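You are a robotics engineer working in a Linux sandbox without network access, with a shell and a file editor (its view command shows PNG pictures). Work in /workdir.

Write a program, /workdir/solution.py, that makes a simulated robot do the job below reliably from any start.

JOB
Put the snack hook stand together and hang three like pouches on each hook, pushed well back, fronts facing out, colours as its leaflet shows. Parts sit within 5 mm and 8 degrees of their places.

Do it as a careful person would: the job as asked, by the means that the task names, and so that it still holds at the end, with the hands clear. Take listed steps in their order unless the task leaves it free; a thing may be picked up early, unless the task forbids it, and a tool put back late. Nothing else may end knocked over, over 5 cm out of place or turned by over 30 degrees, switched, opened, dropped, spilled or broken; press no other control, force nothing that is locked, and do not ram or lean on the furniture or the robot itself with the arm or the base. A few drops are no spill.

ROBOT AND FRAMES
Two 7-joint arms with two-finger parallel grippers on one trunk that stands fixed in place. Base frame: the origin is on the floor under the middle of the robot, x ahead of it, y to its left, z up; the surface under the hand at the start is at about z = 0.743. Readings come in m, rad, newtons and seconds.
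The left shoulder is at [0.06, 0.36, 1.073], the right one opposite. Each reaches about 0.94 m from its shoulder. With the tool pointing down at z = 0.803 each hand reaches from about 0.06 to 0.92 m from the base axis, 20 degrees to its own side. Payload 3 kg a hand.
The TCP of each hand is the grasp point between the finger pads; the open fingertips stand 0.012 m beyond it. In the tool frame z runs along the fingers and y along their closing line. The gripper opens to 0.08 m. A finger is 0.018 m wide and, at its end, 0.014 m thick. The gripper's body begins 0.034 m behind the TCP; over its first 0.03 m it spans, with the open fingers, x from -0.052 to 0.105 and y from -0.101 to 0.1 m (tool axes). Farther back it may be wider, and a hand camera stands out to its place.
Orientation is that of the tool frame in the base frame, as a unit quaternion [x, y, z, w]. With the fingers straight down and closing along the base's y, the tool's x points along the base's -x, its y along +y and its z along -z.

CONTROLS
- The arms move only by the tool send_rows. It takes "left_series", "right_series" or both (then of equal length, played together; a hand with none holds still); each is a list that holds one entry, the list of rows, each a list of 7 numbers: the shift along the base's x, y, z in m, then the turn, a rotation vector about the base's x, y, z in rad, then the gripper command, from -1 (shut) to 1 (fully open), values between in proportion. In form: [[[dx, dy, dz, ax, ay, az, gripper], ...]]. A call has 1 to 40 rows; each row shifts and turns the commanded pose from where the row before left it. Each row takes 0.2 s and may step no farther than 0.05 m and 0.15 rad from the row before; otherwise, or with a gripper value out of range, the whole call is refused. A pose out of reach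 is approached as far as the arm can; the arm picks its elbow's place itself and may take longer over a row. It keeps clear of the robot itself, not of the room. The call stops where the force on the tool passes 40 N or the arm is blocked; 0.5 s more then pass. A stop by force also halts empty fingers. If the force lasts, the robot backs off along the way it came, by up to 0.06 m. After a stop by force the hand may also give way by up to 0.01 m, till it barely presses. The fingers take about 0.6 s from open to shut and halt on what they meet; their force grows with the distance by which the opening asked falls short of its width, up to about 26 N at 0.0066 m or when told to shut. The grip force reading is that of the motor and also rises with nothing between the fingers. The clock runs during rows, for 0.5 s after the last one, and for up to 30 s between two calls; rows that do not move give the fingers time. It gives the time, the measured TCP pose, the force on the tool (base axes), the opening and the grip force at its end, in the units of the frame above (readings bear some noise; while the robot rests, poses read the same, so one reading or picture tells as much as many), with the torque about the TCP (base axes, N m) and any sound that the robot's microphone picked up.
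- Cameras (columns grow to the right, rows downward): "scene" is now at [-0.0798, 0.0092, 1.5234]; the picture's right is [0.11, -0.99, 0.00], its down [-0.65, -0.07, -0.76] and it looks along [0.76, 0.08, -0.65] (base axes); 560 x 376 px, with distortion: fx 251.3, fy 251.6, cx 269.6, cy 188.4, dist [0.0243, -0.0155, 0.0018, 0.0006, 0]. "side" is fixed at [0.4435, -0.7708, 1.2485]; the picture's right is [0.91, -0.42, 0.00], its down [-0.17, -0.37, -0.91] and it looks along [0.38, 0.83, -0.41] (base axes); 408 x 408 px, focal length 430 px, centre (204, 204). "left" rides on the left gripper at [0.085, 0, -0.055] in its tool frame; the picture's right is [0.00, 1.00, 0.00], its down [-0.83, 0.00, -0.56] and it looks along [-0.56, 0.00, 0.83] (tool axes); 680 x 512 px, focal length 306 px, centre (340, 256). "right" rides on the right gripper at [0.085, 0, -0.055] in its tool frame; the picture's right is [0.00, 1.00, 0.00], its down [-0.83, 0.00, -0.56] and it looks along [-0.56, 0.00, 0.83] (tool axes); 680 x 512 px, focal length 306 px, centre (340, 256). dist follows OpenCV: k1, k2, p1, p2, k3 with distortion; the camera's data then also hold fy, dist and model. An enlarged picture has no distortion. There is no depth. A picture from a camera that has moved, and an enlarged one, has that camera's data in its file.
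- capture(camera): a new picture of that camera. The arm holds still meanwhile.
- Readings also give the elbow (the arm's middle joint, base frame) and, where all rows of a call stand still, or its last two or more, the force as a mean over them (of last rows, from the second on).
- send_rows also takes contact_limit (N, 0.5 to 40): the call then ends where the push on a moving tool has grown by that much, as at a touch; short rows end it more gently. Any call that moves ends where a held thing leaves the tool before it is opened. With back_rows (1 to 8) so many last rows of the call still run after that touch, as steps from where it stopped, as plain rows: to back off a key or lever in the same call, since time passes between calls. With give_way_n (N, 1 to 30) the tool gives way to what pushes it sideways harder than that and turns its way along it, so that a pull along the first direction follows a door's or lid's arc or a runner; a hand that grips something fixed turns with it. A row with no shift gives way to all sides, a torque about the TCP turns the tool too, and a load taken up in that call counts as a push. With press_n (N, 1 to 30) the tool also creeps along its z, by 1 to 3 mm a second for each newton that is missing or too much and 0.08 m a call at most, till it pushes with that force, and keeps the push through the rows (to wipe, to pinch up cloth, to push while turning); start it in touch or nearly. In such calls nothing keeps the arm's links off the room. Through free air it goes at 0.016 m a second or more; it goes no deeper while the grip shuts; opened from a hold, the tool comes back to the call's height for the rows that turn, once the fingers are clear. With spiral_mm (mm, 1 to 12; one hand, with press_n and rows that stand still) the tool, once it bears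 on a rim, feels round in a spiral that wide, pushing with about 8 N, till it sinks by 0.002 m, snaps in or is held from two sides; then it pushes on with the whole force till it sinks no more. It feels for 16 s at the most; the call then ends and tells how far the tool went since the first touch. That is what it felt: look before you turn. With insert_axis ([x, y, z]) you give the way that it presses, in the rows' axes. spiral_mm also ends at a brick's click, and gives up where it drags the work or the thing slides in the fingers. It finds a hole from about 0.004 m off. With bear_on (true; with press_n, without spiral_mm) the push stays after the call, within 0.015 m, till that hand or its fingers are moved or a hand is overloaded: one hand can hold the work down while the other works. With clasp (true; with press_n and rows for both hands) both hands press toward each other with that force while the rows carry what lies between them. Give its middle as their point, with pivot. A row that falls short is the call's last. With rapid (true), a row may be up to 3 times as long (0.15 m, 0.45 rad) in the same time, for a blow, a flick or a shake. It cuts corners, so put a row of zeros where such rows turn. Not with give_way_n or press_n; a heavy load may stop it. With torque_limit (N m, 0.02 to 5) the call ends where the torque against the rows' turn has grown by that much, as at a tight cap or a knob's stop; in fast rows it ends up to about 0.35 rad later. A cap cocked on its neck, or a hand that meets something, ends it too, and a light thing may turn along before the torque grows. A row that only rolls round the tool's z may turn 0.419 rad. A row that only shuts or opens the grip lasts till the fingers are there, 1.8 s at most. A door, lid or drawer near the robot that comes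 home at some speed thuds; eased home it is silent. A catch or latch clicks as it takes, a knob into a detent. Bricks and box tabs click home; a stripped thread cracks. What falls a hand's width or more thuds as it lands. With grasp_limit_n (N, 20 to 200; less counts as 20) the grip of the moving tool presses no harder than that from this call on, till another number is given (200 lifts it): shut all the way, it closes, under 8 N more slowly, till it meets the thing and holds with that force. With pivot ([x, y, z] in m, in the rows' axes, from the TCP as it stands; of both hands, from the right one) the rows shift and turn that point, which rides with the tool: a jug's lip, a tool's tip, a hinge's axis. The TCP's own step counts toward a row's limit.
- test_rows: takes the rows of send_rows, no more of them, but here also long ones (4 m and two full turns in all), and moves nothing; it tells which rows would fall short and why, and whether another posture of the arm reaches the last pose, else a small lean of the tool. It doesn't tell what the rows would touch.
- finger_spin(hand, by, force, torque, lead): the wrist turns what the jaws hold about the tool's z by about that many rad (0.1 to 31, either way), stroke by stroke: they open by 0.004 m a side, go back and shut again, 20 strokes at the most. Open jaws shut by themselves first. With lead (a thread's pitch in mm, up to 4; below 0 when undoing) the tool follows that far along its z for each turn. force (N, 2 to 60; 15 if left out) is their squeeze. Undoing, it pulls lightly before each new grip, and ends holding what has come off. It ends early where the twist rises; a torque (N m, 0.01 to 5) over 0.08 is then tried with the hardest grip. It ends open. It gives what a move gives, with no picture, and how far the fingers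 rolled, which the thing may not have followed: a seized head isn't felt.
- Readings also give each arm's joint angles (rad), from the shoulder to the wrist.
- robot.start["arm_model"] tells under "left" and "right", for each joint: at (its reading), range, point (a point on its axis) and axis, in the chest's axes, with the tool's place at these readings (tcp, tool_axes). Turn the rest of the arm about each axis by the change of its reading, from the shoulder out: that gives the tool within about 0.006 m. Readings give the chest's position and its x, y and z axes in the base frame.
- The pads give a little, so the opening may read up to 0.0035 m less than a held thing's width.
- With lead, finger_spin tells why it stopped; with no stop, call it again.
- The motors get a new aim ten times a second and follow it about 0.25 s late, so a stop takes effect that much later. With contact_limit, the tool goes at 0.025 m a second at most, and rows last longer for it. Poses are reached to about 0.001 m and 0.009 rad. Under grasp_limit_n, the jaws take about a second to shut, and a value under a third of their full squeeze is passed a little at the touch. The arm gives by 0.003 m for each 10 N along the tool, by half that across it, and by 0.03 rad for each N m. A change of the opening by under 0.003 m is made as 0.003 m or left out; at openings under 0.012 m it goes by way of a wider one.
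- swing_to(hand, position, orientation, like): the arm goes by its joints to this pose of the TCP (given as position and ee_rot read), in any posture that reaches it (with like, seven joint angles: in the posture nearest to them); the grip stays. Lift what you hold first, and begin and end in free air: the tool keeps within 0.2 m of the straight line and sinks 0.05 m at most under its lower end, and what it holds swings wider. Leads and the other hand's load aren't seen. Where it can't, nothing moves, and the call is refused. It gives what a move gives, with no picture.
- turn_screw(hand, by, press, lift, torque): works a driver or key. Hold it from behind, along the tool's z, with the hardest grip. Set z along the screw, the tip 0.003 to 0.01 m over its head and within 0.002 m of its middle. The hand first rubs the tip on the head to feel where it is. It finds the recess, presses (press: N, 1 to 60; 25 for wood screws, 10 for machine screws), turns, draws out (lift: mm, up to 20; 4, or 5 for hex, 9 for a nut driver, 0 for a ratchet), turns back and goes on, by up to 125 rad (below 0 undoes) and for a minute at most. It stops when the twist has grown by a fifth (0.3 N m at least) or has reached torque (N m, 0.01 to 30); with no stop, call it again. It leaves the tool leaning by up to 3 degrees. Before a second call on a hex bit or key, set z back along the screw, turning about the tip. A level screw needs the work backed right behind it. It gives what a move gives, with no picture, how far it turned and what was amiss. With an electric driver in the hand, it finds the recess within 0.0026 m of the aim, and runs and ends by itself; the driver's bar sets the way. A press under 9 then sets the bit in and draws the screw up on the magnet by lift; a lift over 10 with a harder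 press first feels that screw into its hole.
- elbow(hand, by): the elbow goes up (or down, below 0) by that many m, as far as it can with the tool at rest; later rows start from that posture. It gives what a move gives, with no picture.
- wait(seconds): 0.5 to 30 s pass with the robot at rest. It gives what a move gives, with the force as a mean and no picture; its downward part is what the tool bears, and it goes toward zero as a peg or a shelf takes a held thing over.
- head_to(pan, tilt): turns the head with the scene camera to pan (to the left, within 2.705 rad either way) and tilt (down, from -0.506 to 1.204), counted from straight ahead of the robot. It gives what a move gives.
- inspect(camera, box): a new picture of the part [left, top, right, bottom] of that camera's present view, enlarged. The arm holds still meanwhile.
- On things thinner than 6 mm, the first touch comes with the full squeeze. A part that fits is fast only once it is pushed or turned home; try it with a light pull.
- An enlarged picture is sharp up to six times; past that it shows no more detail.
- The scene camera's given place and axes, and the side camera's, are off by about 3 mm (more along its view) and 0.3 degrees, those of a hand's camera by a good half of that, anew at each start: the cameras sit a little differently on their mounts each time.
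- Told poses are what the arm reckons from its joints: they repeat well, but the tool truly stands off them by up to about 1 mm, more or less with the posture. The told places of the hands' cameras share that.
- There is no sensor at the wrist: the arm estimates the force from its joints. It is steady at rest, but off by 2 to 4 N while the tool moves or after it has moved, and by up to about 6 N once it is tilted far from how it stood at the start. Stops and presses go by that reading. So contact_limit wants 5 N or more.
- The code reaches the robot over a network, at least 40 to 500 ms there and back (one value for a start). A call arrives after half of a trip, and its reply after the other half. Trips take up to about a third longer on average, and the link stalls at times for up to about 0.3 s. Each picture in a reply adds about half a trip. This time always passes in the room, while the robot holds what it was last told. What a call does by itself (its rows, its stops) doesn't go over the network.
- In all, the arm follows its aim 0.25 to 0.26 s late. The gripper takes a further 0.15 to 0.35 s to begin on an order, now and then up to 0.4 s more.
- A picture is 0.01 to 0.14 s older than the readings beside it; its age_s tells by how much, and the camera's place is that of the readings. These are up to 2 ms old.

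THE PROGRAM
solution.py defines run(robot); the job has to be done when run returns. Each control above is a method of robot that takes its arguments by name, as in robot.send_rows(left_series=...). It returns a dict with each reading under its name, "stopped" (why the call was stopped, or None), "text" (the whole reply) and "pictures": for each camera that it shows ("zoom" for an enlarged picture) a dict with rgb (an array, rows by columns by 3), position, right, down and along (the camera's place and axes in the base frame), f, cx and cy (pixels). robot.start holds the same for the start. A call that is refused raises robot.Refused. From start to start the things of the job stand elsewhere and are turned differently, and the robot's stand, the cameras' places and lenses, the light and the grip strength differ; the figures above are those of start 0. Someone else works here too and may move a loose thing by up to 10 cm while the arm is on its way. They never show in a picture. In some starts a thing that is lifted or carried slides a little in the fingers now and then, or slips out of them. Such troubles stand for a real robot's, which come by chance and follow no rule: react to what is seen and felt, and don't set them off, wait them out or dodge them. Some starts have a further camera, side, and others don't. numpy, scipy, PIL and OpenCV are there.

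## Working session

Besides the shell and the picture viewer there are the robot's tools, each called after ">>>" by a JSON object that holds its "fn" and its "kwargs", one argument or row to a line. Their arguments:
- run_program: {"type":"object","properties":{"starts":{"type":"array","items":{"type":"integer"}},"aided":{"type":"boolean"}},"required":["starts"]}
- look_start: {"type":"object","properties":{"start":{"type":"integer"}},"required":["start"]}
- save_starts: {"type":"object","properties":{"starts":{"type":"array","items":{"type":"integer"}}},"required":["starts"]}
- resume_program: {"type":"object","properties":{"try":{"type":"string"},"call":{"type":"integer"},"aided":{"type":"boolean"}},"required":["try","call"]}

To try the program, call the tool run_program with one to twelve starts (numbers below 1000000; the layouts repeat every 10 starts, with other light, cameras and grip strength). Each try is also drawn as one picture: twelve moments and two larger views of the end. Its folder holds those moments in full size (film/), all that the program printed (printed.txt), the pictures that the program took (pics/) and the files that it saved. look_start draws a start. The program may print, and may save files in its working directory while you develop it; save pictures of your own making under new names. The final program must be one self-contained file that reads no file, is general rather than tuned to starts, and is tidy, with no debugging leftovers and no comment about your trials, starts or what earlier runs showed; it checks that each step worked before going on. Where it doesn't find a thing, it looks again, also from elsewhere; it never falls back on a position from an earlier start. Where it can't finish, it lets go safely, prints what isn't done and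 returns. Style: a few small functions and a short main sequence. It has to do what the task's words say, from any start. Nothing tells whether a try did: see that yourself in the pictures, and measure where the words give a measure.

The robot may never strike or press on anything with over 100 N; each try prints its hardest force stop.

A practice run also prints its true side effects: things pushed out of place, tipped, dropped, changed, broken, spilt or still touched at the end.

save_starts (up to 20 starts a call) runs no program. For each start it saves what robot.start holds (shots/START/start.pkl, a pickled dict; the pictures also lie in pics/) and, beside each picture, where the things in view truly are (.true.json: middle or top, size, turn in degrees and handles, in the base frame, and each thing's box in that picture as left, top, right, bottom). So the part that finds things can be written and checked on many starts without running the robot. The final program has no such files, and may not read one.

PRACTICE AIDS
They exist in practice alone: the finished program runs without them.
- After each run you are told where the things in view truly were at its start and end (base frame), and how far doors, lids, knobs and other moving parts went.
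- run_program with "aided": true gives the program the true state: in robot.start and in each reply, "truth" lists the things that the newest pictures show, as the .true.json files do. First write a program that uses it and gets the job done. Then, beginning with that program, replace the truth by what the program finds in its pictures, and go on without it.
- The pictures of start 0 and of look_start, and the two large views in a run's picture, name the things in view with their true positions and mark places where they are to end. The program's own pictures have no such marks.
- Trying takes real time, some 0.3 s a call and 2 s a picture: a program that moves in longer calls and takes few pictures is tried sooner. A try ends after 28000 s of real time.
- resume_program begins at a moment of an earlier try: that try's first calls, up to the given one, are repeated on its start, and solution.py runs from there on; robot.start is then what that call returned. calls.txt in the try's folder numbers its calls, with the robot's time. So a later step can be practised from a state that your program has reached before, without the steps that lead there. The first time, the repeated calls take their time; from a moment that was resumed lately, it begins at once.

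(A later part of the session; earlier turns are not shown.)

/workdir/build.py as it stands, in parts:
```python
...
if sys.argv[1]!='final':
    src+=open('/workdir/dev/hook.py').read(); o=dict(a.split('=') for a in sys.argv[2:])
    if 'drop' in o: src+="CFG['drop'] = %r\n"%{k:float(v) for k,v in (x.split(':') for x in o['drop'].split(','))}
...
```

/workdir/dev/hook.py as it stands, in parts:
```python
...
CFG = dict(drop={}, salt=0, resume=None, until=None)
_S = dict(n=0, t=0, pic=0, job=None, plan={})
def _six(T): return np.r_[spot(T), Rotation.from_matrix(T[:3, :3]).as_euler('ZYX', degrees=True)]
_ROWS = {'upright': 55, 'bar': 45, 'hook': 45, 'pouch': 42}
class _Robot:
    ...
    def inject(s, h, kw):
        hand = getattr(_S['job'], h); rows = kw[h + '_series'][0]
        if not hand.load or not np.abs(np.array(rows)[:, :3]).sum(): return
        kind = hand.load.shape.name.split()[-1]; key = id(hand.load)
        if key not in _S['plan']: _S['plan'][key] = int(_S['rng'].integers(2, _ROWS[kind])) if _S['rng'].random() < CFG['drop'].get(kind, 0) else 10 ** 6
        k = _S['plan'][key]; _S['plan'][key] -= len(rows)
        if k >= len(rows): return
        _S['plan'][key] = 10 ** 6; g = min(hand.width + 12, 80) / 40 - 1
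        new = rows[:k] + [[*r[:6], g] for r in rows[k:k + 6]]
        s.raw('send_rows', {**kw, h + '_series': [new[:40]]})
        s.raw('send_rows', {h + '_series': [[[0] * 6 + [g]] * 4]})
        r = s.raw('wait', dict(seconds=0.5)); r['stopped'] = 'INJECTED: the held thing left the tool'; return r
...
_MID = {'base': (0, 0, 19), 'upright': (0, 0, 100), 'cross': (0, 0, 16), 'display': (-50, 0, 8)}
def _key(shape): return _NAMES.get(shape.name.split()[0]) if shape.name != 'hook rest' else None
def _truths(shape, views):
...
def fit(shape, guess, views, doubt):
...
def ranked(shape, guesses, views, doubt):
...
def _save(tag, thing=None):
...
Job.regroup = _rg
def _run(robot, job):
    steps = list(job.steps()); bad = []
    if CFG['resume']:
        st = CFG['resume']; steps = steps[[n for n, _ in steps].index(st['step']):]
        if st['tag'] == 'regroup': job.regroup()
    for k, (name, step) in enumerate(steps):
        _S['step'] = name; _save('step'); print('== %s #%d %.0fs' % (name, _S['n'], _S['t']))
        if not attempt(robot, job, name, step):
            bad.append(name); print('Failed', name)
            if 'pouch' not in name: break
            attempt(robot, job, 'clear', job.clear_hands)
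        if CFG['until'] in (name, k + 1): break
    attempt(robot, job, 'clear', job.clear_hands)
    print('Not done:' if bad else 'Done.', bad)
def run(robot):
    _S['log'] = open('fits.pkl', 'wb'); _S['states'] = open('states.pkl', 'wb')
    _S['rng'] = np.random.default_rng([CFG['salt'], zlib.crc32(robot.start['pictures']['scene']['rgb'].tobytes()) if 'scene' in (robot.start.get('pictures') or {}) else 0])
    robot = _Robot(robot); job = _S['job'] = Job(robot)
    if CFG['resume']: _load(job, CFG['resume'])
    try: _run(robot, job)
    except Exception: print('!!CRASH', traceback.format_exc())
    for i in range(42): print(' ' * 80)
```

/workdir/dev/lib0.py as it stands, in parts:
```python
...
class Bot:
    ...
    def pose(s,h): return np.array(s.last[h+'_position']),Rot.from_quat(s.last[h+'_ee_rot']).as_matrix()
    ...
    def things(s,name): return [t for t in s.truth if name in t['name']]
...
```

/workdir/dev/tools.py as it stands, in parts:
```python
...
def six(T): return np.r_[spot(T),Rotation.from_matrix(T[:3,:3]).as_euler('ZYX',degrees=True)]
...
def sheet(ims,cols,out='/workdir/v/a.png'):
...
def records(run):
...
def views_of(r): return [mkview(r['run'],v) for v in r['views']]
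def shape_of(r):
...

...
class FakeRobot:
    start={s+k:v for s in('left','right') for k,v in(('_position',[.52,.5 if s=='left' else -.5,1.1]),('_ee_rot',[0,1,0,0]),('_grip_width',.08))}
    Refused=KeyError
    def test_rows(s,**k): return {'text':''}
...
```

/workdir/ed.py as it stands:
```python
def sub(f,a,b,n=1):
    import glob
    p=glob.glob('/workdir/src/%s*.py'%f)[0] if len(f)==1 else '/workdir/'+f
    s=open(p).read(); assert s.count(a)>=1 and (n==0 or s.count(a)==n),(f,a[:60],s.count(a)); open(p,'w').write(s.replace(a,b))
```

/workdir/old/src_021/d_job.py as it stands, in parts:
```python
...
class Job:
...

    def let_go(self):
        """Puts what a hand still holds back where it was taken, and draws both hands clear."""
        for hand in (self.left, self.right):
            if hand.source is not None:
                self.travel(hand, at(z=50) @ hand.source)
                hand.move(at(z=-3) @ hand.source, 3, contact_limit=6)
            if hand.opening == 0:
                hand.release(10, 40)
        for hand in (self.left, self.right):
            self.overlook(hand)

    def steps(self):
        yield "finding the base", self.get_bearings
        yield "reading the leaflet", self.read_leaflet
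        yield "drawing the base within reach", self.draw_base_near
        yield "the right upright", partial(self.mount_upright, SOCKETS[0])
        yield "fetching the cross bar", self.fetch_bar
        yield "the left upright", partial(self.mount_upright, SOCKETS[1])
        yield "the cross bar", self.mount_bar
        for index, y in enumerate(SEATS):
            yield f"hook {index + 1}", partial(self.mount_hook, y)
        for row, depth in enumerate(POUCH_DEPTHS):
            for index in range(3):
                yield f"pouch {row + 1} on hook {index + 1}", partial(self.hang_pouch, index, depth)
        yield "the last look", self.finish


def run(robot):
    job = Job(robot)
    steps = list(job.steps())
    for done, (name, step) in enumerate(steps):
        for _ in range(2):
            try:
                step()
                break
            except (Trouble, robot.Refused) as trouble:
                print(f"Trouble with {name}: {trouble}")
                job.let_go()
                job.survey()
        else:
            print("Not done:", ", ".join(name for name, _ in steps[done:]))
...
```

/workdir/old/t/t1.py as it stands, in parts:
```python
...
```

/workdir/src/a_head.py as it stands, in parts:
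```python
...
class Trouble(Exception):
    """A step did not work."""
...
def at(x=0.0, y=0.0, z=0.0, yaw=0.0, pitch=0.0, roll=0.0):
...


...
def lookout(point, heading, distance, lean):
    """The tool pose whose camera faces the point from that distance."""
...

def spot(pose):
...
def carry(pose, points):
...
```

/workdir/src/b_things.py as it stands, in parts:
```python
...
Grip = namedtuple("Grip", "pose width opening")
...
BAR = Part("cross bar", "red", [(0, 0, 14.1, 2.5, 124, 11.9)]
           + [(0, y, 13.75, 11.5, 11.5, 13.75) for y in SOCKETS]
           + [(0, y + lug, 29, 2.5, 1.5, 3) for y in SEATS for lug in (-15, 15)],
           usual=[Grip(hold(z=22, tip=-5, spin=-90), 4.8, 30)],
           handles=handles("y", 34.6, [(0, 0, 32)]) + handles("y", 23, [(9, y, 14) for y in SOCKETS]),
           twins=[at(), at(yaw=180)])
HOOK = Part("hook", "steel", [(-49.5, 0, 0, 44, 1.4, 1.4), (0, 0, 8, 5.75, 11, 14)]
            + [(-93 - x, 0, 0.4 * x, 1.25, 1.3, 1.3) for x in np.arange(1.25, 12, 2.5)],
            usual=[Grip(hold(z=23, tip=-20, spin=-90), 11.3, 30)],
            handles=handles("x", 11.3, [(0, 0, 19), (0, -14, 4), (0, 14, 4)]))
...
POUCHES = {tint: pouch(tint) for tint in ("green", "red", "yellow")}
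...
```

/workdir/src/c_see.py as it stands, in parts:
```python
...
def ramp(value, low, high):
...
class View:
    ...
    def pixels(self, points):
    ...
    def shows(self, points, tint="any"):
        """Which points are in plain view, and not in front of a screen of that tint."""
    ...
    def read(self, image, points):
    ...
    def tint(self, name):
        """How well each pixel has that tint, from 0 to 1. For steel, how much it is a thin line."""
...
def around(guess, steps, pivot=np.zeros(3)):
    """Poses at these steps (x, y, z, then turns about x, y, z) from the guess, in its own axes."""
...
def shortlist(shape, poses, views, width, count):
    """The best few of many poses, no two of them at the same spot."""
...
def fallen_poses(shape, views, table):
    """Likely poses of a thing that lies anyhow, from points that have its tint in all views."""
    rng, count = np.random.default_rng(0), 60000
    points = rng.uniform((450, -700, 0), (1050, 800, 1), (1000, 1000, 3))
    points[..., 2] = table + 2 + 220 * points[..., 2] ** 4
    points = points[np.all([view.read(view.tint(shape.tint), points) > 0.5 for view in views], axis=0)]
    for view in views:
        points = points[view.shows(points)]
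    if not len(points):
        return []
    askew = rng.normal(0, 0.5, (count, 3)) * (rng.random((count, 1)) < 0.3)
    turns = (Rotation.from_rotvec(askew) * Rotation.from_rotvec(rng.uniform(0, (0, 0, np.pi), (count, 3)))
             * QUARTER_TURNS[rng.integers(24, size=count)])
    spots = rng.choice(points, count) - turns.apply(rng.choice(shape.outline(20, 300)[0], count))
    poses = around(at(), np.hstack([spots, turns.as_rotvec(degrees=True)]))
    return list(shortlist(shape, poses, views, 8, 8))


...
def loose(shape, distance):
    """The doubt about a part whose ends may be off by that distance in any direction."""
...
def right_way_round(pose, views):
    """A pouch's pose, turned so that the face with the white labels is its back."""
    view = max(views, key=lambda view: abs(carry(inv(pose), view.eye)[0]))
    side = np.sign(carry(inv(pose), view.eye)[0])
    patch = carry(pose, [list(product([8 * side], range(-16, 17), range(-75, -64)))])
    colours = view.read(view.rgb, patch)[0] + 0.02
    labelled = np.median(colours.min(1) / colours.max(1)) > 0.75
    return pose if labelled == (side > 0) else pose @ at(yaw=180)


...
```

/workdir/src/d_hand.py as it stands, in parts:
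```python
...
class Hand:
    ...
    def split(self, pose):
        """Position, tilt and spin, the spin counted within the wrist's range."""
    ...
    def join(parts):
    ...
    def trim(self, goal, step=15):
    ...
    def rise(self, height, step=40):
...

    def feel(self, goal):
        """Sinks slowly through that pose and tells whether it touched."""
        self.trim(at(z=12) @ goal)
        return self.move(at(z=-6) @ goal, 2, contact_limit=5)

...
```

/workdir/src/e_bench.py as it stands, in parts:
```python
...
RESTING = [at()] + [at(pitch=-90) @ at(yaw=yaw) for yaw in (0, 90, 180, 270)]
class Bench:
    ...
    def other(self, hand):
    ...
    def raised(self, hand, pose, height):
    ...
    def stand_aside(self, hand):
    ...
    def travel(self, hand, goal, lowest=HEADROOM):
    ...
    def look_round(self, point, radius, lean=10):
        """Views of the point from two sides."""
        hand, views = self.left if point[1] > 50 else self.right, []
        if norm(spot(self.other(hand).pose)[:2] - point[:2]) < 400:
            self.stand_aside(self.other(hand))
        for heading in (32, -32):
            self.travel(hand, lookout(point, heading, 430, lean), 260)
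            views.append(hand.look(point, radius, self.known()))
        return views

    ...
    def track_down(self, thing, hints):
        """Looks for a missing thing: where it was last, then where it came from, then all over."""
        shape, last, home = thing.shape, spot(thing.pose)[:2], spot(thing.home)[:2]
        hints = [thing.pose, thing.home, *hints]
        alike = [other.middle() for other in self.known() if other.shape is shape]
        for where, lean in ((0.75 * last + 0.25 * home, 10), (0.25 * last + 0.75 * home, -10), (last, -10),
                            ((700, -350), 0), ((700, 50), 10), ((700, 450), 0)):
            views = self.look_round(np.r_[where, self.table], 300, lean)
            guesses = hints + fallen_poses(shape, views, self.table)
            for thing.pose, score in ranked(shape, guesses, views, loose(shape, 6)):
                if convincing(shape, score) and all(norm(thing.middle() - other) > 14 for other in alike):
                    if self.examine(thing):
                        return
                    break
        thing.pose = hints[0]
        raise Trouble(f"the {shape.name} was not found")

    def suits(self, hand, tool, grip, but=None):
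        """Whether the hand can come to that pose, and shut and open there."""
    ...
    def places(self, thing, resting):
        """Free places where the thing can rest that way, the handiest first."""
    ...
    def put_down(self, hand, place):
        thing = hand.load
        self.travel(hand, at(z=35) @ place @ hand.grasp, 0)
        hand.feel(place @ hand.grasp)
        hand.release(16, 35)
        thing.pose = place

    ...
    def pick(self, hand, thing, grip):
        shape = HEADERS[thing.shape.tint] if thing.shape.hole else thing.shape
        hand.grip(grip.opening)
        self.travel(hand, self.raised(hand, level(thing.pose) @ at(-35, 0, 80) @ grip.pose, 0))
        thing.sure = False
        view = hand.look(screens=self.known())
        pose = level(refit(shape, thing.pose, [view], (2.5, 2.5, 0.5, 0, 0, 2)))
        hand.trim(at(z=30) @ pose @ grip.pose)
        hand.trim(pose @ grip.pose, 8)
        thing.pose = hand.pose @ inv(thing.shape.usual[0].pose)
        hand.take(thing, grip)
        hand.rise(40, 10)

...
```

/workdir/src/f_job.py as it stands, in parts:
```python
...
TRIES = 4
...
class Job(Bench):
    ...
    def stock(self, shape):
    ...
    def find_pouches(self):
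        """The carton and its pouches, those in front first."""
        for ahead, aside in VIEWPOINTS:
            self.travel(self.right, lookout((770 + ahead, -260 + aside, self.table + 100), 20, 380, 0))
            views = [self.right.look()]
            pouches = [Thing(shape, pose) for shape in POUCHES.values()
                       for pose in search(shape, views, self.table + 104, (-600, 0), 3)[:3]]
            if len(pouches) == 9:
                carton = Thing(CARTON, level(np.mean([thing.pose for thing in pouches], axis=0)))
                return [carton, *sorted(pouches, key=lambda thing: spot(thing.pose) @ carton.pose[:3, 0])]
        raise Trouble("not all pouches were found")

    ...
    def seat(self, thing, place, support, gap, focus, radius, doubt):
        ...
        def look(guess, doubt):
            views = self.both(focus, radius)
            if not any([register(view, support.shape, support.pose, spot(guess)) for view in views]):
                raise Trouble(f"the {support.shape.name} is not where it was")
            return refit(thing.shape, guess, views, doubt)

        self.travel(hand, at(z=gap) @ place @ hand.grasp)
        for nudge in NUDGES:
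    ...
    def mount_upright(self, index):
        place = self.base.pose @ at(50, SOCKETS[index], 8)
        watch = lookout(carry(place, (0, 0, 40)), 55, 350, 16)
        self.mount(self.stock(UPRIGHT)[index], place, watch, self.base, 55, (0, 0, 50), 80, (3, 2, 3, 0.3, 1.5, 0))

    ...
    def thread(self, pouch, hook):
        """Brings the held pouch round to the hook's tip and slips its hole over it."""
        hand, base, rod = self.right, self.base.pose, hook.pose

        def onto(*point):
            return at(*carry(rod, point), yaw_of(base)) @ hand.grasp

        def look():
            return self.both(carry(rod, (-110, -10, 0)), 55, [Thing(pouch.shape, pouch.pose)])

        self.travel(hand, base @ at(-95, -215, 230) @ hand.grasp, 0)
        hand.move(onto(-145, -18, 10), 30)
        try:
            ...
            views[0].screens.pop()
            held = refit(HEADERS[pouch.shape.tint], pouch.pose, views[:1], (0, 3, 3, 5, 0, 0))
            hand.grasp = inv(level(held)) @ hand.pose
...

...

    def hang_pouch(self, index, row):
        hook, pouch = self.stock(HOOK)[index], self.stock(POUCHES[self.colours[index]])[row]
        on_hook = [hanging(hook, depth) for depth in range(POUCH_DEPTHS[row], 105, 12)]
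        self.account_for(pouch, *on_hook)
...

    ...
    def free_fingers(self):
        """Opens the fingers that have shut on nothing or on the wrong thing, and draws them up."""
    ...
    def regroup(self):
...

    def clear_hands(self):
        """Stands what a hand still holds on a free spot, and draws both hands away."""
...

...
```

View /workdir/v/a.png

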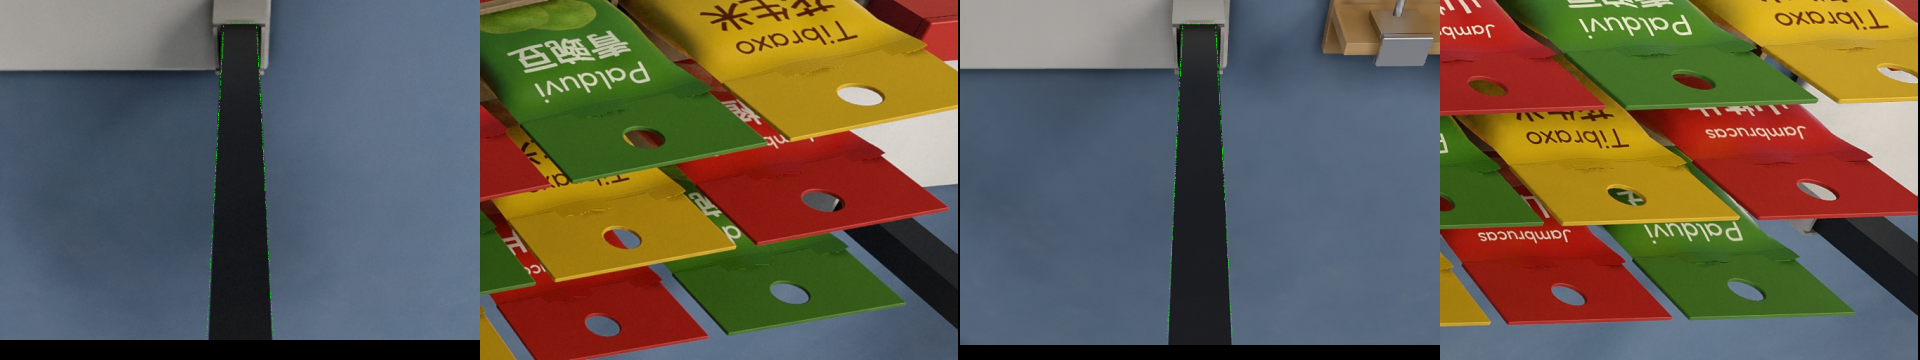

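```bash
cd /workdir && for s in 48 43; do grep -E '^==|stand_aside|RANK.*search' runs/029_start$s/printed.txt | sed -E 's/  */ /g; s/ n[0-9]+ p\[.*//; s/ at \[.*//' | grep -B1 -E 'stand_aside|RANK' | tr '\n' ';' | cut -c1-1800; echo; echo; done; sed -n '/== drawing/,/== the right/p' runs/029_start48/printed.txt | grep FIT | sed -E 's/  */ /g' | cut -c1-150
```

```text
== finding the base #0 0s;RANK 3 search base 3s 0.73 0.41 0.39 0.34 0.32;RANK 5 search base 3s 0.85 0.83 0.40 0.34 0.31;--;== finding the parts #21 35s;RANK 7 search green pouch 6s 0.77 0.75 0.66 0.65 0.42;RANK 8 search red pouch 7s 0.78 0.70 0.68 0.66 0.65;RANK 9 search yellow pouch 7s 0.71 0.57 0.54 0.42 0.36;RANK 10 search cross bar 3s 0.93 0.92 0.49 0.46 0.44;RANK 11 search holder 4s 0.60 0.49 0.18 0.15 0.08;RANK 14 search hook rest 3s 0.66 0.65 0.45 0.36 0.25;== drawing the base within reach #29 38s; #41 79s L draw_base_near/travel/stand_aside; #42 83s L draw_base_near/travel/stand_aside;RANK 28 search base 2s 0.70 0.38 0.37 0.35 0.26;--;== bringing the cross bar within reach #140 236s; #141 239s R look_round/travel/stand_aside; #142 241s R look_round/travel/stand_aside;--;== the cross bar #174 292s; #175 295s L fetch/travel/stand_aside; #176 298s L fetch/travel/stand_aside;--;== pouch 2 on hook 3 #504 783s; #535 830s L push_back/travel/stand_aside;--;== the last look #660 1017s; #663 1025s L attempt/clear_hands/stand_aside; #664 1028s R attempt/clear_hands/stand_aside;


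== finding the base #0 0s;RANK 3 search base 5s 0.86 0.85 0.44 0.42 0.28;RANK 5 search base 4s 0.84 0.83 0.44 0.39 0.28;--;== finding the parts #21 31s;RANK 7 search green pouch 6s 0.74 0.64 0.56 0.40 0.25;RANK 8 search red pouch 7s 0.74 0.66 0.62 0.61 0.37;RANK 9 search yellow pouch 7s 0.67 0.55 0.50 0.35 0.17;RANK 10 search cross bar 3s 0.95 0.59 0.52 0.48 0.45;RANK 11 search holder 4s 0.65 0.53 0.50 0.15 0.07;RANK 14 search hook rest 3s 0.57 0.37 0.31 0.27 0.24;== drawing the base within reach #29 34s;RANK 25 search base 3s 0.82 0.81 0.38 0.36 0.31;--;== bringing the cross bar within reach #110 175s; #137 222s R examine/look_round/stand_aside; #138 225s R examine/look_round/stand_aside; #142 237s L look_round/travel/stand_aside;== the left upright #145 244s; #158 271s R seat/travel/stand_aside; #159 275s R seat/travel/stand_aside;RANK 43 search base 3s 0.71 0.49 0.45 0.39 0.36;--;== hook 2 #235 392s;RANK 62 search base 3s 0.73 0.72 0.45 0.38 0.37; #261 448s L examine/look_round/stand_aside; #262 450s L examine/look_round/stand_aside; #267 463s R track_down/look_round/stand_aside; #276 492s L look_round/travel/stand_aside; #277 494s L look_round/travel/stand_aside; #294 553s L overlook/travel/stand_aside;RANK 72 search base 2s 0.72 0.71 0.45 0.37 0.36;RANK 74 search base 2s 0.74 0.73 0.45 0.38 0.38; #301 566s L attempt/clear_hands/stand_aside; #302 568s R attempt/clear_hands/stand_aside;


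FIT 18 draw_base_near base 0.84 at [795.9 -21.2 746.4 8.7 0. 0. ] d [ 1.2 -2.4 0. -0. 0. 0. ] err[ 2.8 -0.6 -0.6 0.7 0. 0. ] tilt 0
FIT 19 draw_base_near base 0.79 at [775.3 -21.7 746.4 16.5 0. 0. ] d [-8. 3.7 0. -0.2 0. 0. ] err[ 2.3 -0.4 -0.6 0.5 0. 0. ] tilt 0
FIT 20 draw_base_near base 0.75 at [772.3 -22.8 746.4 16.2 0. 0. ] d [-3.2 -0.1 0. -0.3 0. 0. ] err[-0.9 -0.6 -0.6 0.2 0. 0. ] tilt 0
FIT 21 draw_base_near base 0.88 at [757.2 -26.8 746.4 13.3 0. 0. ] d [15.4 1.4 0. 0.1 0. 0. ] err[ 0.3 0.1 -0.6 0.3 0. 0. ] tilt 0
FIT 22 draw_base_near base 0.80 at [746.8 -29.7 746.4 12.1 0. 0. ] d [20.1 0.9 0. 1.7 0. 0. ] err[-0.4 -0.6 -0.6 0.1 0. 0. ] tilt 0
FIT 23 draw_base_near base 0.76 at [737.1 -32.3 746.4 11. 0. 0. ] d [21. 0.8 0. 1.9 0. 0. ] err[-0.9 -0.2 -0.6 -0. 0. 0. ] tilt 0
FIT 24 draw_base_near base 0.70 at [728. -35.9 746.4 9.9 0. 0. ] d [21.5 -0.4 0. 1.9 0. 0. ] err[-0.1 -0.9 -0.6 -0.1 0. 0. ] tilt 0
FIT 25 draw_base_near base 0.64 at [711.5 -38.6 746.4 8.3 0. 0. ] d [14.3 1.2 0. 1.4 0. 0. ] err[-0.6 -0.5 -0.6 0.3 0. 0. ] tilt 0
FIT 26 draw_base_near base 0.62 at [686.2 -42.9 746.4 5.4 0. 0. ] d [ 5.4 -0.1 0. 0.1 0. 0. ] err[-0.9 -0.9 -0.6 0.4 0. 0. ] tilt 0
FIT 27 draw_base_near base 0.57 at [659.2 -45.6 746.4 2.6 0. 0. ] d [2.9 0.3 0. 0.1 0. 0. ] err[-0.8 -1.5 -0.6 0.6 0. 0. ] tilt 0
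FIT 29 survey base 0.70 at [660.5 -42.4 746.4 2.9 0. 0. ] d [0. 0. 0. 0. 0. 0.] err[ 0.6 1.6 -0.6 0.9 0. 0. ] tilt 0
```

```bash
cd /workdir && sed -i "s/('_grip_width',.08))}/('_grip_width',.08),('_joint angles',[0]*7))}/" dev/tools.py && grep -E 'RANK.*(track_down|examine)' runs/029_start34/printed.txt | sed -E 's/  */ /g' | cut -c1-170; cat > t3.py <<'E'
exec(open('/workdir/dev/tools.py').read())
ims=[]
for run,i in (('029_start43',64),('029_start34',68)):
    R=records(run); r=[r for r in R if r['id']>=i-3 and r['who'][-1]=='track_down' and r['shape'][0]=='hook'][0]; print(r['id'],[(t[2].round(),t[1]) for t in r['truths']])
    c=[t[2] for t in r['truths']]; c=max(r['truths'],key=lambda t:t[1])[2]
    for v in views_of(r):
        u=v.pixels(c).astype(int); a=np.clip(u-80,0,v.size-160)
        hue,s,l=cv2.split(cv2.cvtColor(v.rgb+0.02,cv2.COLOR_RGB2HSV))
        for im in (v.rgb[:,:,::-1]*160, np.dstack([v.tint('steel')]*3)*255, np.dstack([s]*3)*600):
            ims.append(cv2.resize(np.clip(im[a[1]:a[1]+160,a[0]:a[0]+160],0,255).astype(np.uint8),(320,320),interpolation=cv2.INTER_NEAREST))
sheet(ims,6)
E
python t3.py
```

```text
RANK 35 examine cross bar 3s 0.82 0.82 0.69 0.68 0.55 at [846.1 477. 747.9 9.6 -0.3 0.1] err[ 0.1 -0. -1.1 0.6 -0.3 0.1] tilt 0
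RANK 38 track_down cross bar 4s 0.91 0.78 0.68 0.62 0.38 at [846.8 481.2 747.6 8.3 -0.4 0.1] err[-0.2 0.3 -1.4 0.3 -0.4 0.1] tilt 0
RANK 39 examine cross bar 3s 0.82 0.81 0.71 0.68 0.56 at [846.9 479.9 747.4 8.4 -0.5 0.4] err[-0.2 -1. -1.6 0.4 -0.5 0.4] tilt 0
RANK 40 examine cross bar 3s 0.75 0.70 0.67 0.66 0.48 at [672.5 125.9 755.5 7.9 -0.4 0.3] err[ 0.5 -0.2 -1.5 0.9 -0.4 0.3] tilt 0
RANK 50 track_down upright 4s 0.65 0.63 0.63 0.58 0.51 at [750.1 274.4 757.5 11.7 -1. -0.2] err[-0.6 0.5 0.5 3.7 -1. -0.2] tilt 0
RANK 51 examine upright 4s 0.96 0.96 0.96 0.95 0.92 at [748.9 274.6 754.7 7.9 -0. -0.1] err[ 0. 0.7 -2.3 -0.1 -0. -0.1] tilt 0
RANK 69 track_down hook 4s 0.88 0.72 0.69 0.58 0.50 at [729.9 411.9 773.1 7.5 -0.7 -1.3] err[ 1.1 -0.2 -2.7 -0.5 1.3 -1.3] tilt 2
RANK 70 examine hook 3s 0.78 0.67 0.62 0.62 0.48 at [729.8 412.1 773.1 7.7 -1.8 -0.4] err[ 1. -0.1 -2.7 -0.3 0.2 -0.4] tilt 2
RANK 93 track_down red pouch 6s 0.81 0.67 0.60 0.50 0.45 at [ 660.8 -254.1 852. 2.8 1.4 0.2] err[ 1.8 -0.2 -1. -0.2 1.4 0.2] tilt 0
RANK 94 examine red pouch 3s 0.67 0.67 0.57 0.56 0.30 at [ 660.8 -254.3 850.9 -176.8 -1.7 0.1] err[ 1.7 -0.4 -2.1 -179.8 -1.7 0.1] tilt 0 !!OFF
64 [(array([711., 210., 940.]), 2), (array([663., 219., 762.]), 3), (array([609., 320., 775.]), 2)]
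69 [(array([707., 212., 947.]), 2), (array([679., 405., 782.]), 2), (array([685., 356., 782.]), 2)]
```

View /workdir/v/a.png

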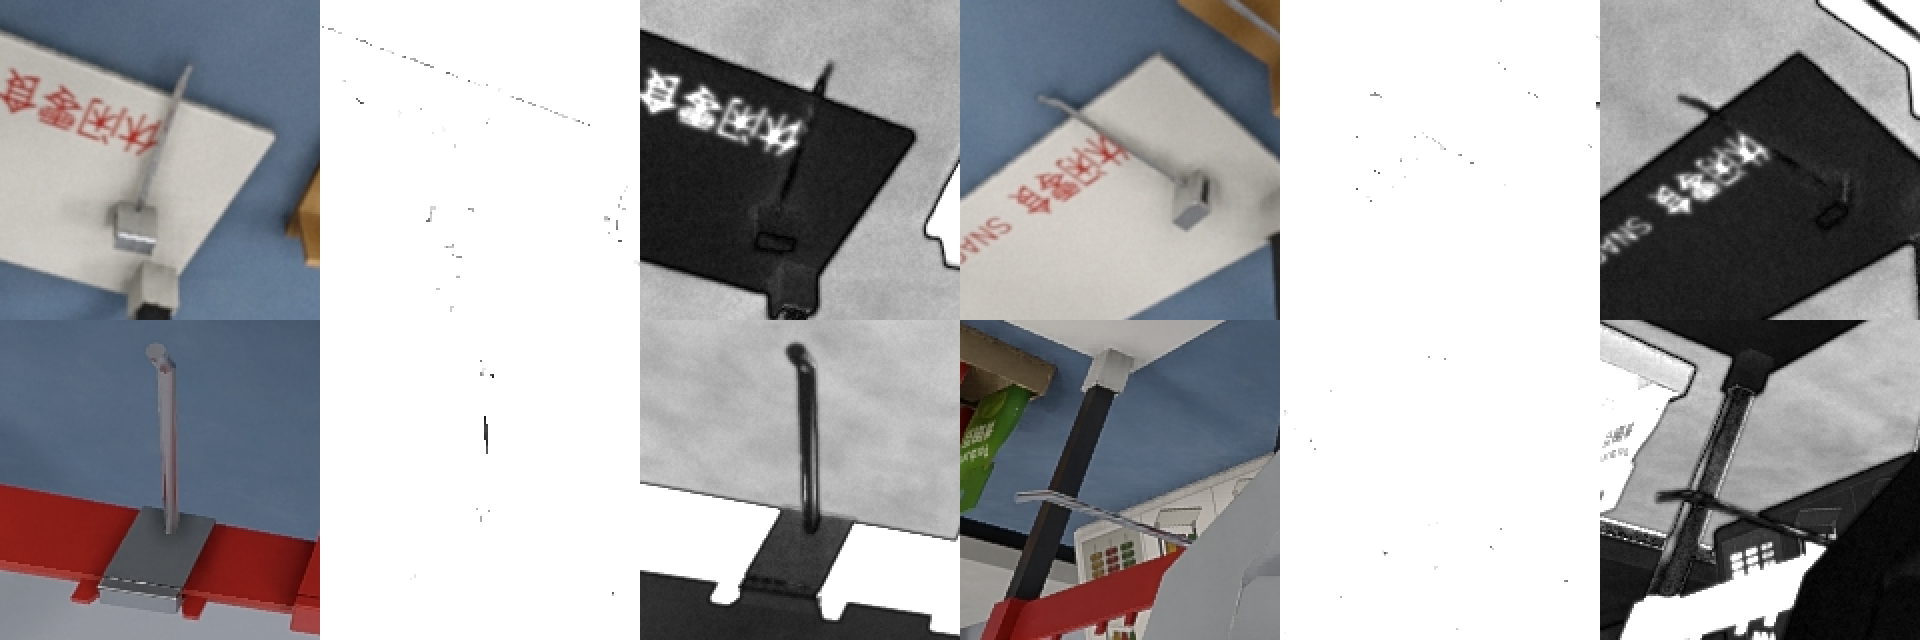

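```bash
cd /workdir && cp -r src old/src_029 && cat > e1.py <<'E'
from ed import sub
sub('c','''                shade = np.uint8(128 * np.sqrt(np.minimum(self.rgb, 3.9)))
                share = ramp(cv2.absdiff(shade, cv2.medianBlur(shade, 11)).sum(2), 15, 45)
                share = cv2.dilate(share, np.ones((3, 3)))''','''                shade = np.uint8(128 * np.sqrt(np.minimum(self.rgb, 3.9)))
                share = ramp(cv2.absdiff(shade, cv2.medianBlur(shade, 21)).mean(2), 3, 10)
                share = cv2.dilate(share * ramp(strength, 0.3, 0.2) * ramp(light, 0.3, 0.4), np.ones((3, 3)))''')
E
python e1.py; sed -i "s/c=max(r\['truths'\],key=lambda t:t\[1\])\[2\]/c=r['truths'][1][2]/" t3.py; python t3.py
```

```text
64 [(array([711., 210., 940.]), 2), (array([663., 219., 762.]), 3), (array([609., 320., 775.]), 2)]
69 [(array([707., 212., 947.]), 2), (array([679., 405., 782.]), 2), (array([685., 356., 782.]), 2)]
```

View /workdir/v/a.png

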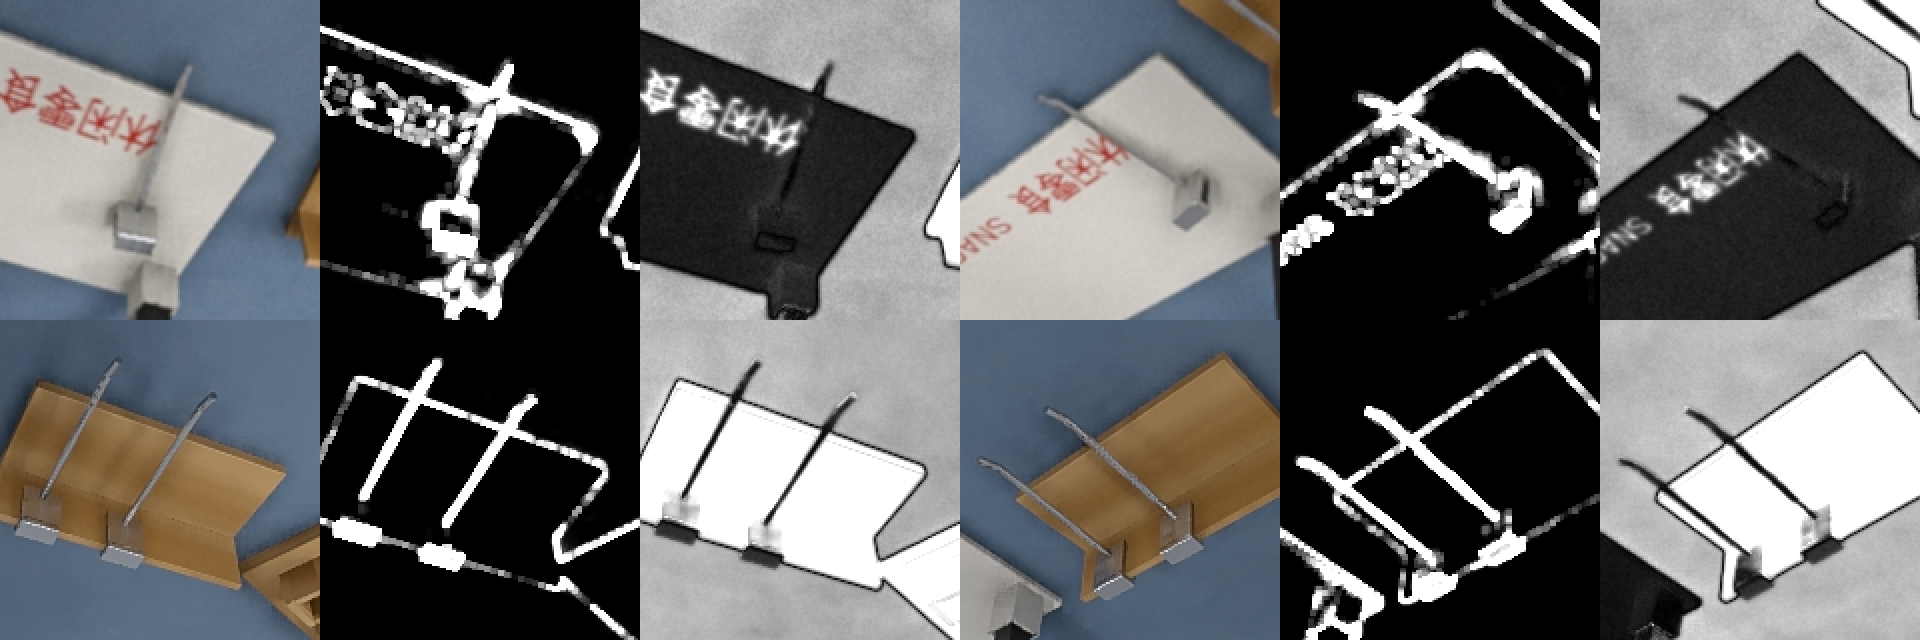

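```bash
cd /workdir && nproc && cat > e1.py <<'E'
from ed import sub
sub('c','''                shade = np.uint8(128 * np.sqrt(np.minimum(self.rgb, 3.9)))
                share = ramp(cv2.absdiff(shade, cv2.medianBlur(shade, 21)).mean(2), 3, 10)
                share = cv2.dilate(share * ramp(strength, 0.3, 0.2) * ramp(light, 0.3, 0.4), np.ones((3, 3)))''',
'''                shade = cv2.GaussianBlur(np.sqrt(self.rgb), (3, 3), 0.6)
                ridge, groove = (cv2.morphologyEx(shade, kind, np.ones((7, 7)))
                                 for kind in (cv2.MORPH_TOPHAT, cv2.MORPH_BLACKHAT))
                share = ramp(abs(ridge - groove).sum(2), 0.06, 0.2) * ramp(strength, 0.35, 0.2) * (light > 0.3)
                share = cv2.dilate(share, np.ones((3, 3)))''')
sub('c','''    view = max(views, key=lambda view: abs(carry(inv(pose), view.eye)[0]))
    side = np.sign(carry(inv(pose), view.eye)[0])
    patch = carry(pose, [list(product([8 * side], range(-16, 17), range(-75, -64)))])
    colours = view.read(view.rgb, patch)[0] + 0.02
    labelled = np.median(colours.min(1) / colours.max(1)) > 0.75
    return pose if labelled == (side > 0) else pose @ at(yaw=180)''',
'''    votes = pose[0, 0]
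    for view in views:
        eye = carry(inv(pose), view.eye)
        patch = carry(pose, list(product([8 * np.sign(eye[0])], range(-16, 17), range(-75, -64))))
        colours = view.read(view.rgb, patch[None])[0] + 0.02
        white = np.where(colours.min(1) > 0.75 * colours.max(1), 1, -1)
        votes += white[view.shows(patch)].sum() * (eye[0] / norm(eye)) ** 3
    return pose if votes > 0 else pose @ at(yaw=180)''')
sub('c','''        points = points[view.shows(points)]
    if not len''','''        points = points[view.shows(points, shape.tint)]
    if not len''')
sub('e','''        """Views of the point from two sides."""''','''        """Views of the point from both sides and from above."""''')
sub('e','''        for heading in (32, -32):
            self.travel(hand, lookout(point, heading, 430, lean), 260)''','''        for heading, slant in ((35, lean), (0, -18), (-35, lean)):
            self.travel(hand, self.raised(hand, lookout(point, heading, 430, slant), 0), 260)''')
sub('e','''(0.25 * last + 0.75 * home, -10), (last, -10),''','''(0.25 * last + 0.75 * home, 0), (last, -5),''')
sub('d','''    def feel(self, goal):
        """Sinks slowly through that pose and tells whether it touched."""
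        self.trim(at(z=12) @ goal)''','''    def feel(self, goal, height=12):
        """Sinks slowly from that height through the goal, and tells whether it touched."""
        self.trim(at(z=height) @ goal)''')
sub('e','hand.feel(place @ hand.grasp)','hand.feel(place @ hand.grasp, 35)')
sub('e','''        hand.rise(40, 10)''','''        hand.rise(55, 12)''')
sub('f','55, 350, 16)','55, 420, 16)')
sub('f','''                raise Trouble(f"the {support.shape.name} is not where it was")
''','''                raise Trouble(f"the {support.shape.name} is not where it was")
            for view in views:
                view.screens.append(support)
''')
sub('f','''                return [carton, *sorted(pouches, key=lambda thing: spot(thing.pose) @ carton.pose[:3, 0])]''',
'''                order = carton.pose[:3, :3] @ (6, -1, 0)
                return [carton, *sorted(pouches, key=lambda thing: spot(thing.pose) @ order)]''')
sub('f','those in front first.','row by row from the front left.')
sub('f','(0, 3, 3, 5, 0, 0))','(0, 7, 7, 8, 0, 0))')
sub('f','''    def hang_pouch(self, index, row):
        hook, pouch = self.stock(HOOK)[index], self.stock(POUCHES[self.colours[index]])[row]
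''','''    def hang_pouch(self, pouch):
        hook = self.stock(HOOK)[self.colours.index(pouch.shape.tint)]
        row = sum(other.mounted for other in self.stock(pouch.shape))
''')
s=open('src/f_job.py').read(); s=s[:s.index('    def clear_hands')]+'''    def let_go(self):
        """Sets what a hand still holds on a free spot."""
        self.free_fingers()
        for hand, resting in product(self.hands, RESTING):
            grip = Grip(hand.grasp, hand.width, min(hand.width + 16, 80))
            for place in self.places(hand.load, resting) if hand.load else ():
                if hand.load and self.suits(hand, place @ hand.grasp, grip):
                    self.put_down(hand, place)

    def clear_hands(self):
        self.let_go()
        for hand in self.hands:
            self.stand_aside(hand)

    def building_steps(self):
        yield "finding the base", self.get_bearings
        yield "reading the leaflet", self.read_leaflet
        yield "finding the parts", self.take_stock
        yield "drawing the base within reach", self.draw_base_near
        yield "the right upright", partial(self.mount_upright, 0)
        yield "bringing the cross bar within reach", self.bring_bar_near
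        yield "the left upright", partial(self.mount_upright, 1)
        yield "the cross bar", self.mount_bar
        for index in range(3):
            yield f"hook {index + 1}", partial(self.mount_hook, index)

    def left_over(self):
        return [thing for thing in self.things if isinstance(thing.shape, Part) and not thing.mounted]

    def attempt(self, name, step):
        for again in range(TRIES):
            try:
                if again:
                    self.regroup()
                step()
                return True
            except (Trouble, self.left.robot.Refused) as trouble:
                print(f"Trouble with {name}: {trouble}")
        return False


def run(robot):
    job = Job(robot)
    done = all(job.attempt(name, step) for name, step in job.building_steps())
    for _ in range(3 if done else 0):
        for pouch in job.left_over():
            if not job.attempt("a " + pouch.shape.name, partial(job.hang_pouch, pouch)):
                job.attempt("letting go", job.let_go)
    done = done and not job.left_over() and job.attempt("the last look", job.last_look)
    job.attempt("clearing the hands", job.clear_hands)
    missing = ", ".join(thing.shape.name for thing in job.left_over()) or "the stand"
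    print("Done." if done else "Not done: " + missing)
'''
open('src/f_job.py','w').write(s)
s=open('dev/hook.py').read(); a=s.index('def _run(robot, job)'); b=s.index('def run(robot)')
s=s[:a]+'''def _step(job, name, step):
    st = CFG['resume']
    if st:
        if st['step'] != name: return True
        CFG['resume'] = None
        if st['tag'] == 'regroup': job.regroup()
    _S['step'] = name; _save('step'); print('== %s #%d %.0fs' % (name, _S['n'], _S['t']))
    if job.attempt(name, step): return True
    print('Failed', name); job.attempt('let go', job.let_go)
def _run(robot, job):
    done = True
    for name, step in job.building_steps():
        if not done and not ('hook ' in name and job.stock(BAR)[0].mounted): break
        done = _step(job, name, step) and done
        if CFG['until'] == name: done = False; break
    for k in range(2 if done else 0):
        for p in job.left_over():
            _step(job, 'pouch %d %s %d' % (job.things.index(p) - 1, p.shape.tint, k), partial(job.hang_pouch, p))
            if CFG['until'] == job.things.index(p) - 1: return
    done = done and not job.left_over() and _step(job, 'last look', job.last_look)
    job.attempt('clear', job.clear_hands)
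    print('Done.' if done else 'Not done:', len(job.left_over()))
'''+s[b:]
s=s.replace("_ROWS = {'upright': 55, 'bar': 45, 'hook': 45, 'pouch': 42}","_ROWS = {'upright': 35, 'bar': 35, 'hook': 35, 'pouch': 36}").replace("integers(2, _ROWS","integers(4, _ROWS")
open('dev/hook.py','w').write(s)
E
python e1.py; python t1.py; cat > t3.py <<'E'
exec(open('/workdir/dev/tools.py').read())
for run,ids in (('029_start43',(64,66,68)),('029_start34',(69,)),('029_start41',(112,))):
  R=records(run)
  for i in ids:
    r=R[i-1]; V=views_of(r); sh=shape_of(r); F=ranked(sh,fallen_poses(sh,V,r['table']),V,loose(sh,6))
    print(run,i,['%.2f/%d'%(s,min(norm(carry(p,(-50,0,8) if sh is HOOK else sh.pivot)-t[2]) for t in r['truths'])) for p,s in F])
r=R[119]; V=views_of(r); print(six(fit(shape_of(r),r['guess'],V,(0,7,7,8,0,0))[0]),fit(shape_of(r),r['guess'],V,(0,7,7,8,0,0))[1],six(r['guess']))
E
python t3.py
```

```text
2
0 [721. 129.   1.] upr 0 0 bar X left 34.6 27 [ 0.  0. 44.] [676. 128. 751.   1.] 1s hooks [0, 0, 0] pouches 0 0 0 0 0 0 0 0 1
1 [728.  34.  -3.] upr 0 0 bar X left 34.6 27 [-0.  0. 44.] [683.  36. 740.  -3.] 1s hooks [0, 0, 0] pouches 0 0 0 0 0 0 0 0 0
2 [719.  16.   1.] upr 0 0 bar X left 34.6 27 [ 0.  0. 44.] [674.  15. 738.   1.] 1s hooks [0, 0, 0] pouches 0 0 1 0 0 0 0 0 0
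3 [715. 141.   8.] upr 0 0 bar X left 34.6 45 [-0.  0. 44.] [670. 135. 745.   8.] 0s hooks [0, 0, 0] pouches 0 0 0 0 0 0 0 0 0
4 [718. 138.   8.] upr 0 0 bar X left 34.6 0 [ 0.  0. 44.] [673. 132. 746.   8.] 1s hooks [0, 0, 0] pouches 0 0 0 0 0 0 0 0 0
5 [721. 128.   7.] upr 0 0 bar X left 34.6 9 [ 0. -0. 44.] [676. 123. 745.   7.] 1s hooks [0, 0, 0] pouches 0 0 0 0 0 0 0 0 0
6 [722.  27.  -3.] upr 0 0 bar X left 34.6 18 [ 0.  0. 44.] [677.  30. 740.  -3.] 1s hooks [0, 0, 0] pouches 0 0 2 0 0 0 0 0 0
7 [713.  61.  17.] upr 0 0 bar X left 34.6 27 [ 0.  0. 44.] [670.  48. 739.  17.] 1s hooks [0, 0, 0] pouches 0 0 0 0 0 0 0 0 0
8 [698. -21.  -2.] upr 0 0 bar 0 hooks [0, 0, 0] pouches 0 0 0 0 0 0 0 0 1
9 [711.   2.  -6.] upr 0 0 bar X left 34.6 18 [ 0.  0. 44.] [666.   7. 744.  -6.] 1s hooks [0, 0, 0] pouches 0 0 2 0 0 0 0 0 0
029_start43 64 ['0.78/77', '0.71/49', '0.55/130', '0.55/192', '0.45/67', '0.42/44', '0.41/119', '0.14/31']
029_start43 66 ['0.66/260', '0.65/182', '0.64/239', '0.64/229', '0.58/282', '0.44/157', '0.33/237', '0.21/299']
029_start43 68 ['0.92/412', '0.74/171', '0.74/197', '0.70/165', '0.64/69', '0.56/493', '0.52/38', '0.32/231']
029_start34 69 ['0.68/157', '0.58/172', '0.49/40', '0.45/127', '0.34/179', '0.24/28', '0.22/192', '0.18/215']
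029_start41 112 ['0.89/141', '0.34/58', '0.32/132', '0.28/56', '0.28/179', '0.27/27', '0.27/46', '0.24/13']
[630.13 -53.84 905.02  -2.22  -0.08 -14.98] 0.6208236217498779 [629.97 -57.09 929.74  -2.22  -0.08   0.13]
```

```bash
cd /workdir && cat > dev/assist.py <<'E'
def fallen_poses(shape, views, *rest):
    mid = np.array(_MID.get(_key(shape), (0, 0, -43)), float); rng = np.random.default_rng(0); out = []
    known = [carry(t.pose, mid) for t in _S['job'].known() if t.shape is shape]
    for T, tilt, c in _truths(shape, views):
        if all(norm(c - k) > 12 for k in known):
            for _ in range(3):
                turns = Rotation.random(12000, rng)
                poses = around(at(), np.hstack([c - turns.apply(mid), turns.as_rotvec(degrees=True)]))
                out += list(shortlist(shape, poses[abs(np.degrees(np.arccos(abs(poses[:, 2, 2]))) - min(tilt, 180 - tilt)) < 15], views, 6, 1))
    return out
E
python - <<'E'
from ed import sub
sub('dev/hook.py',"    robot = _Robot(robot); job","    if 'mix' in CFG['drop']: CFG['drop'] = [dict(pouch=.7), dict(hook=1, pouch=.5), dict(upright=1, bar=1, hook=1, pouch=.3)][int(_S['rng'].integers(3))]; print(CFG['drop'])\n    robot = _Robot(robot); job")
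sub('dev/hook.py',"key = id(hand.load)\n","key = id(hand.load), _S.get('step')\n")
E
python build.py dev drop=mix:1 extra=dev/assist.py
```

```text
1281 lines
```

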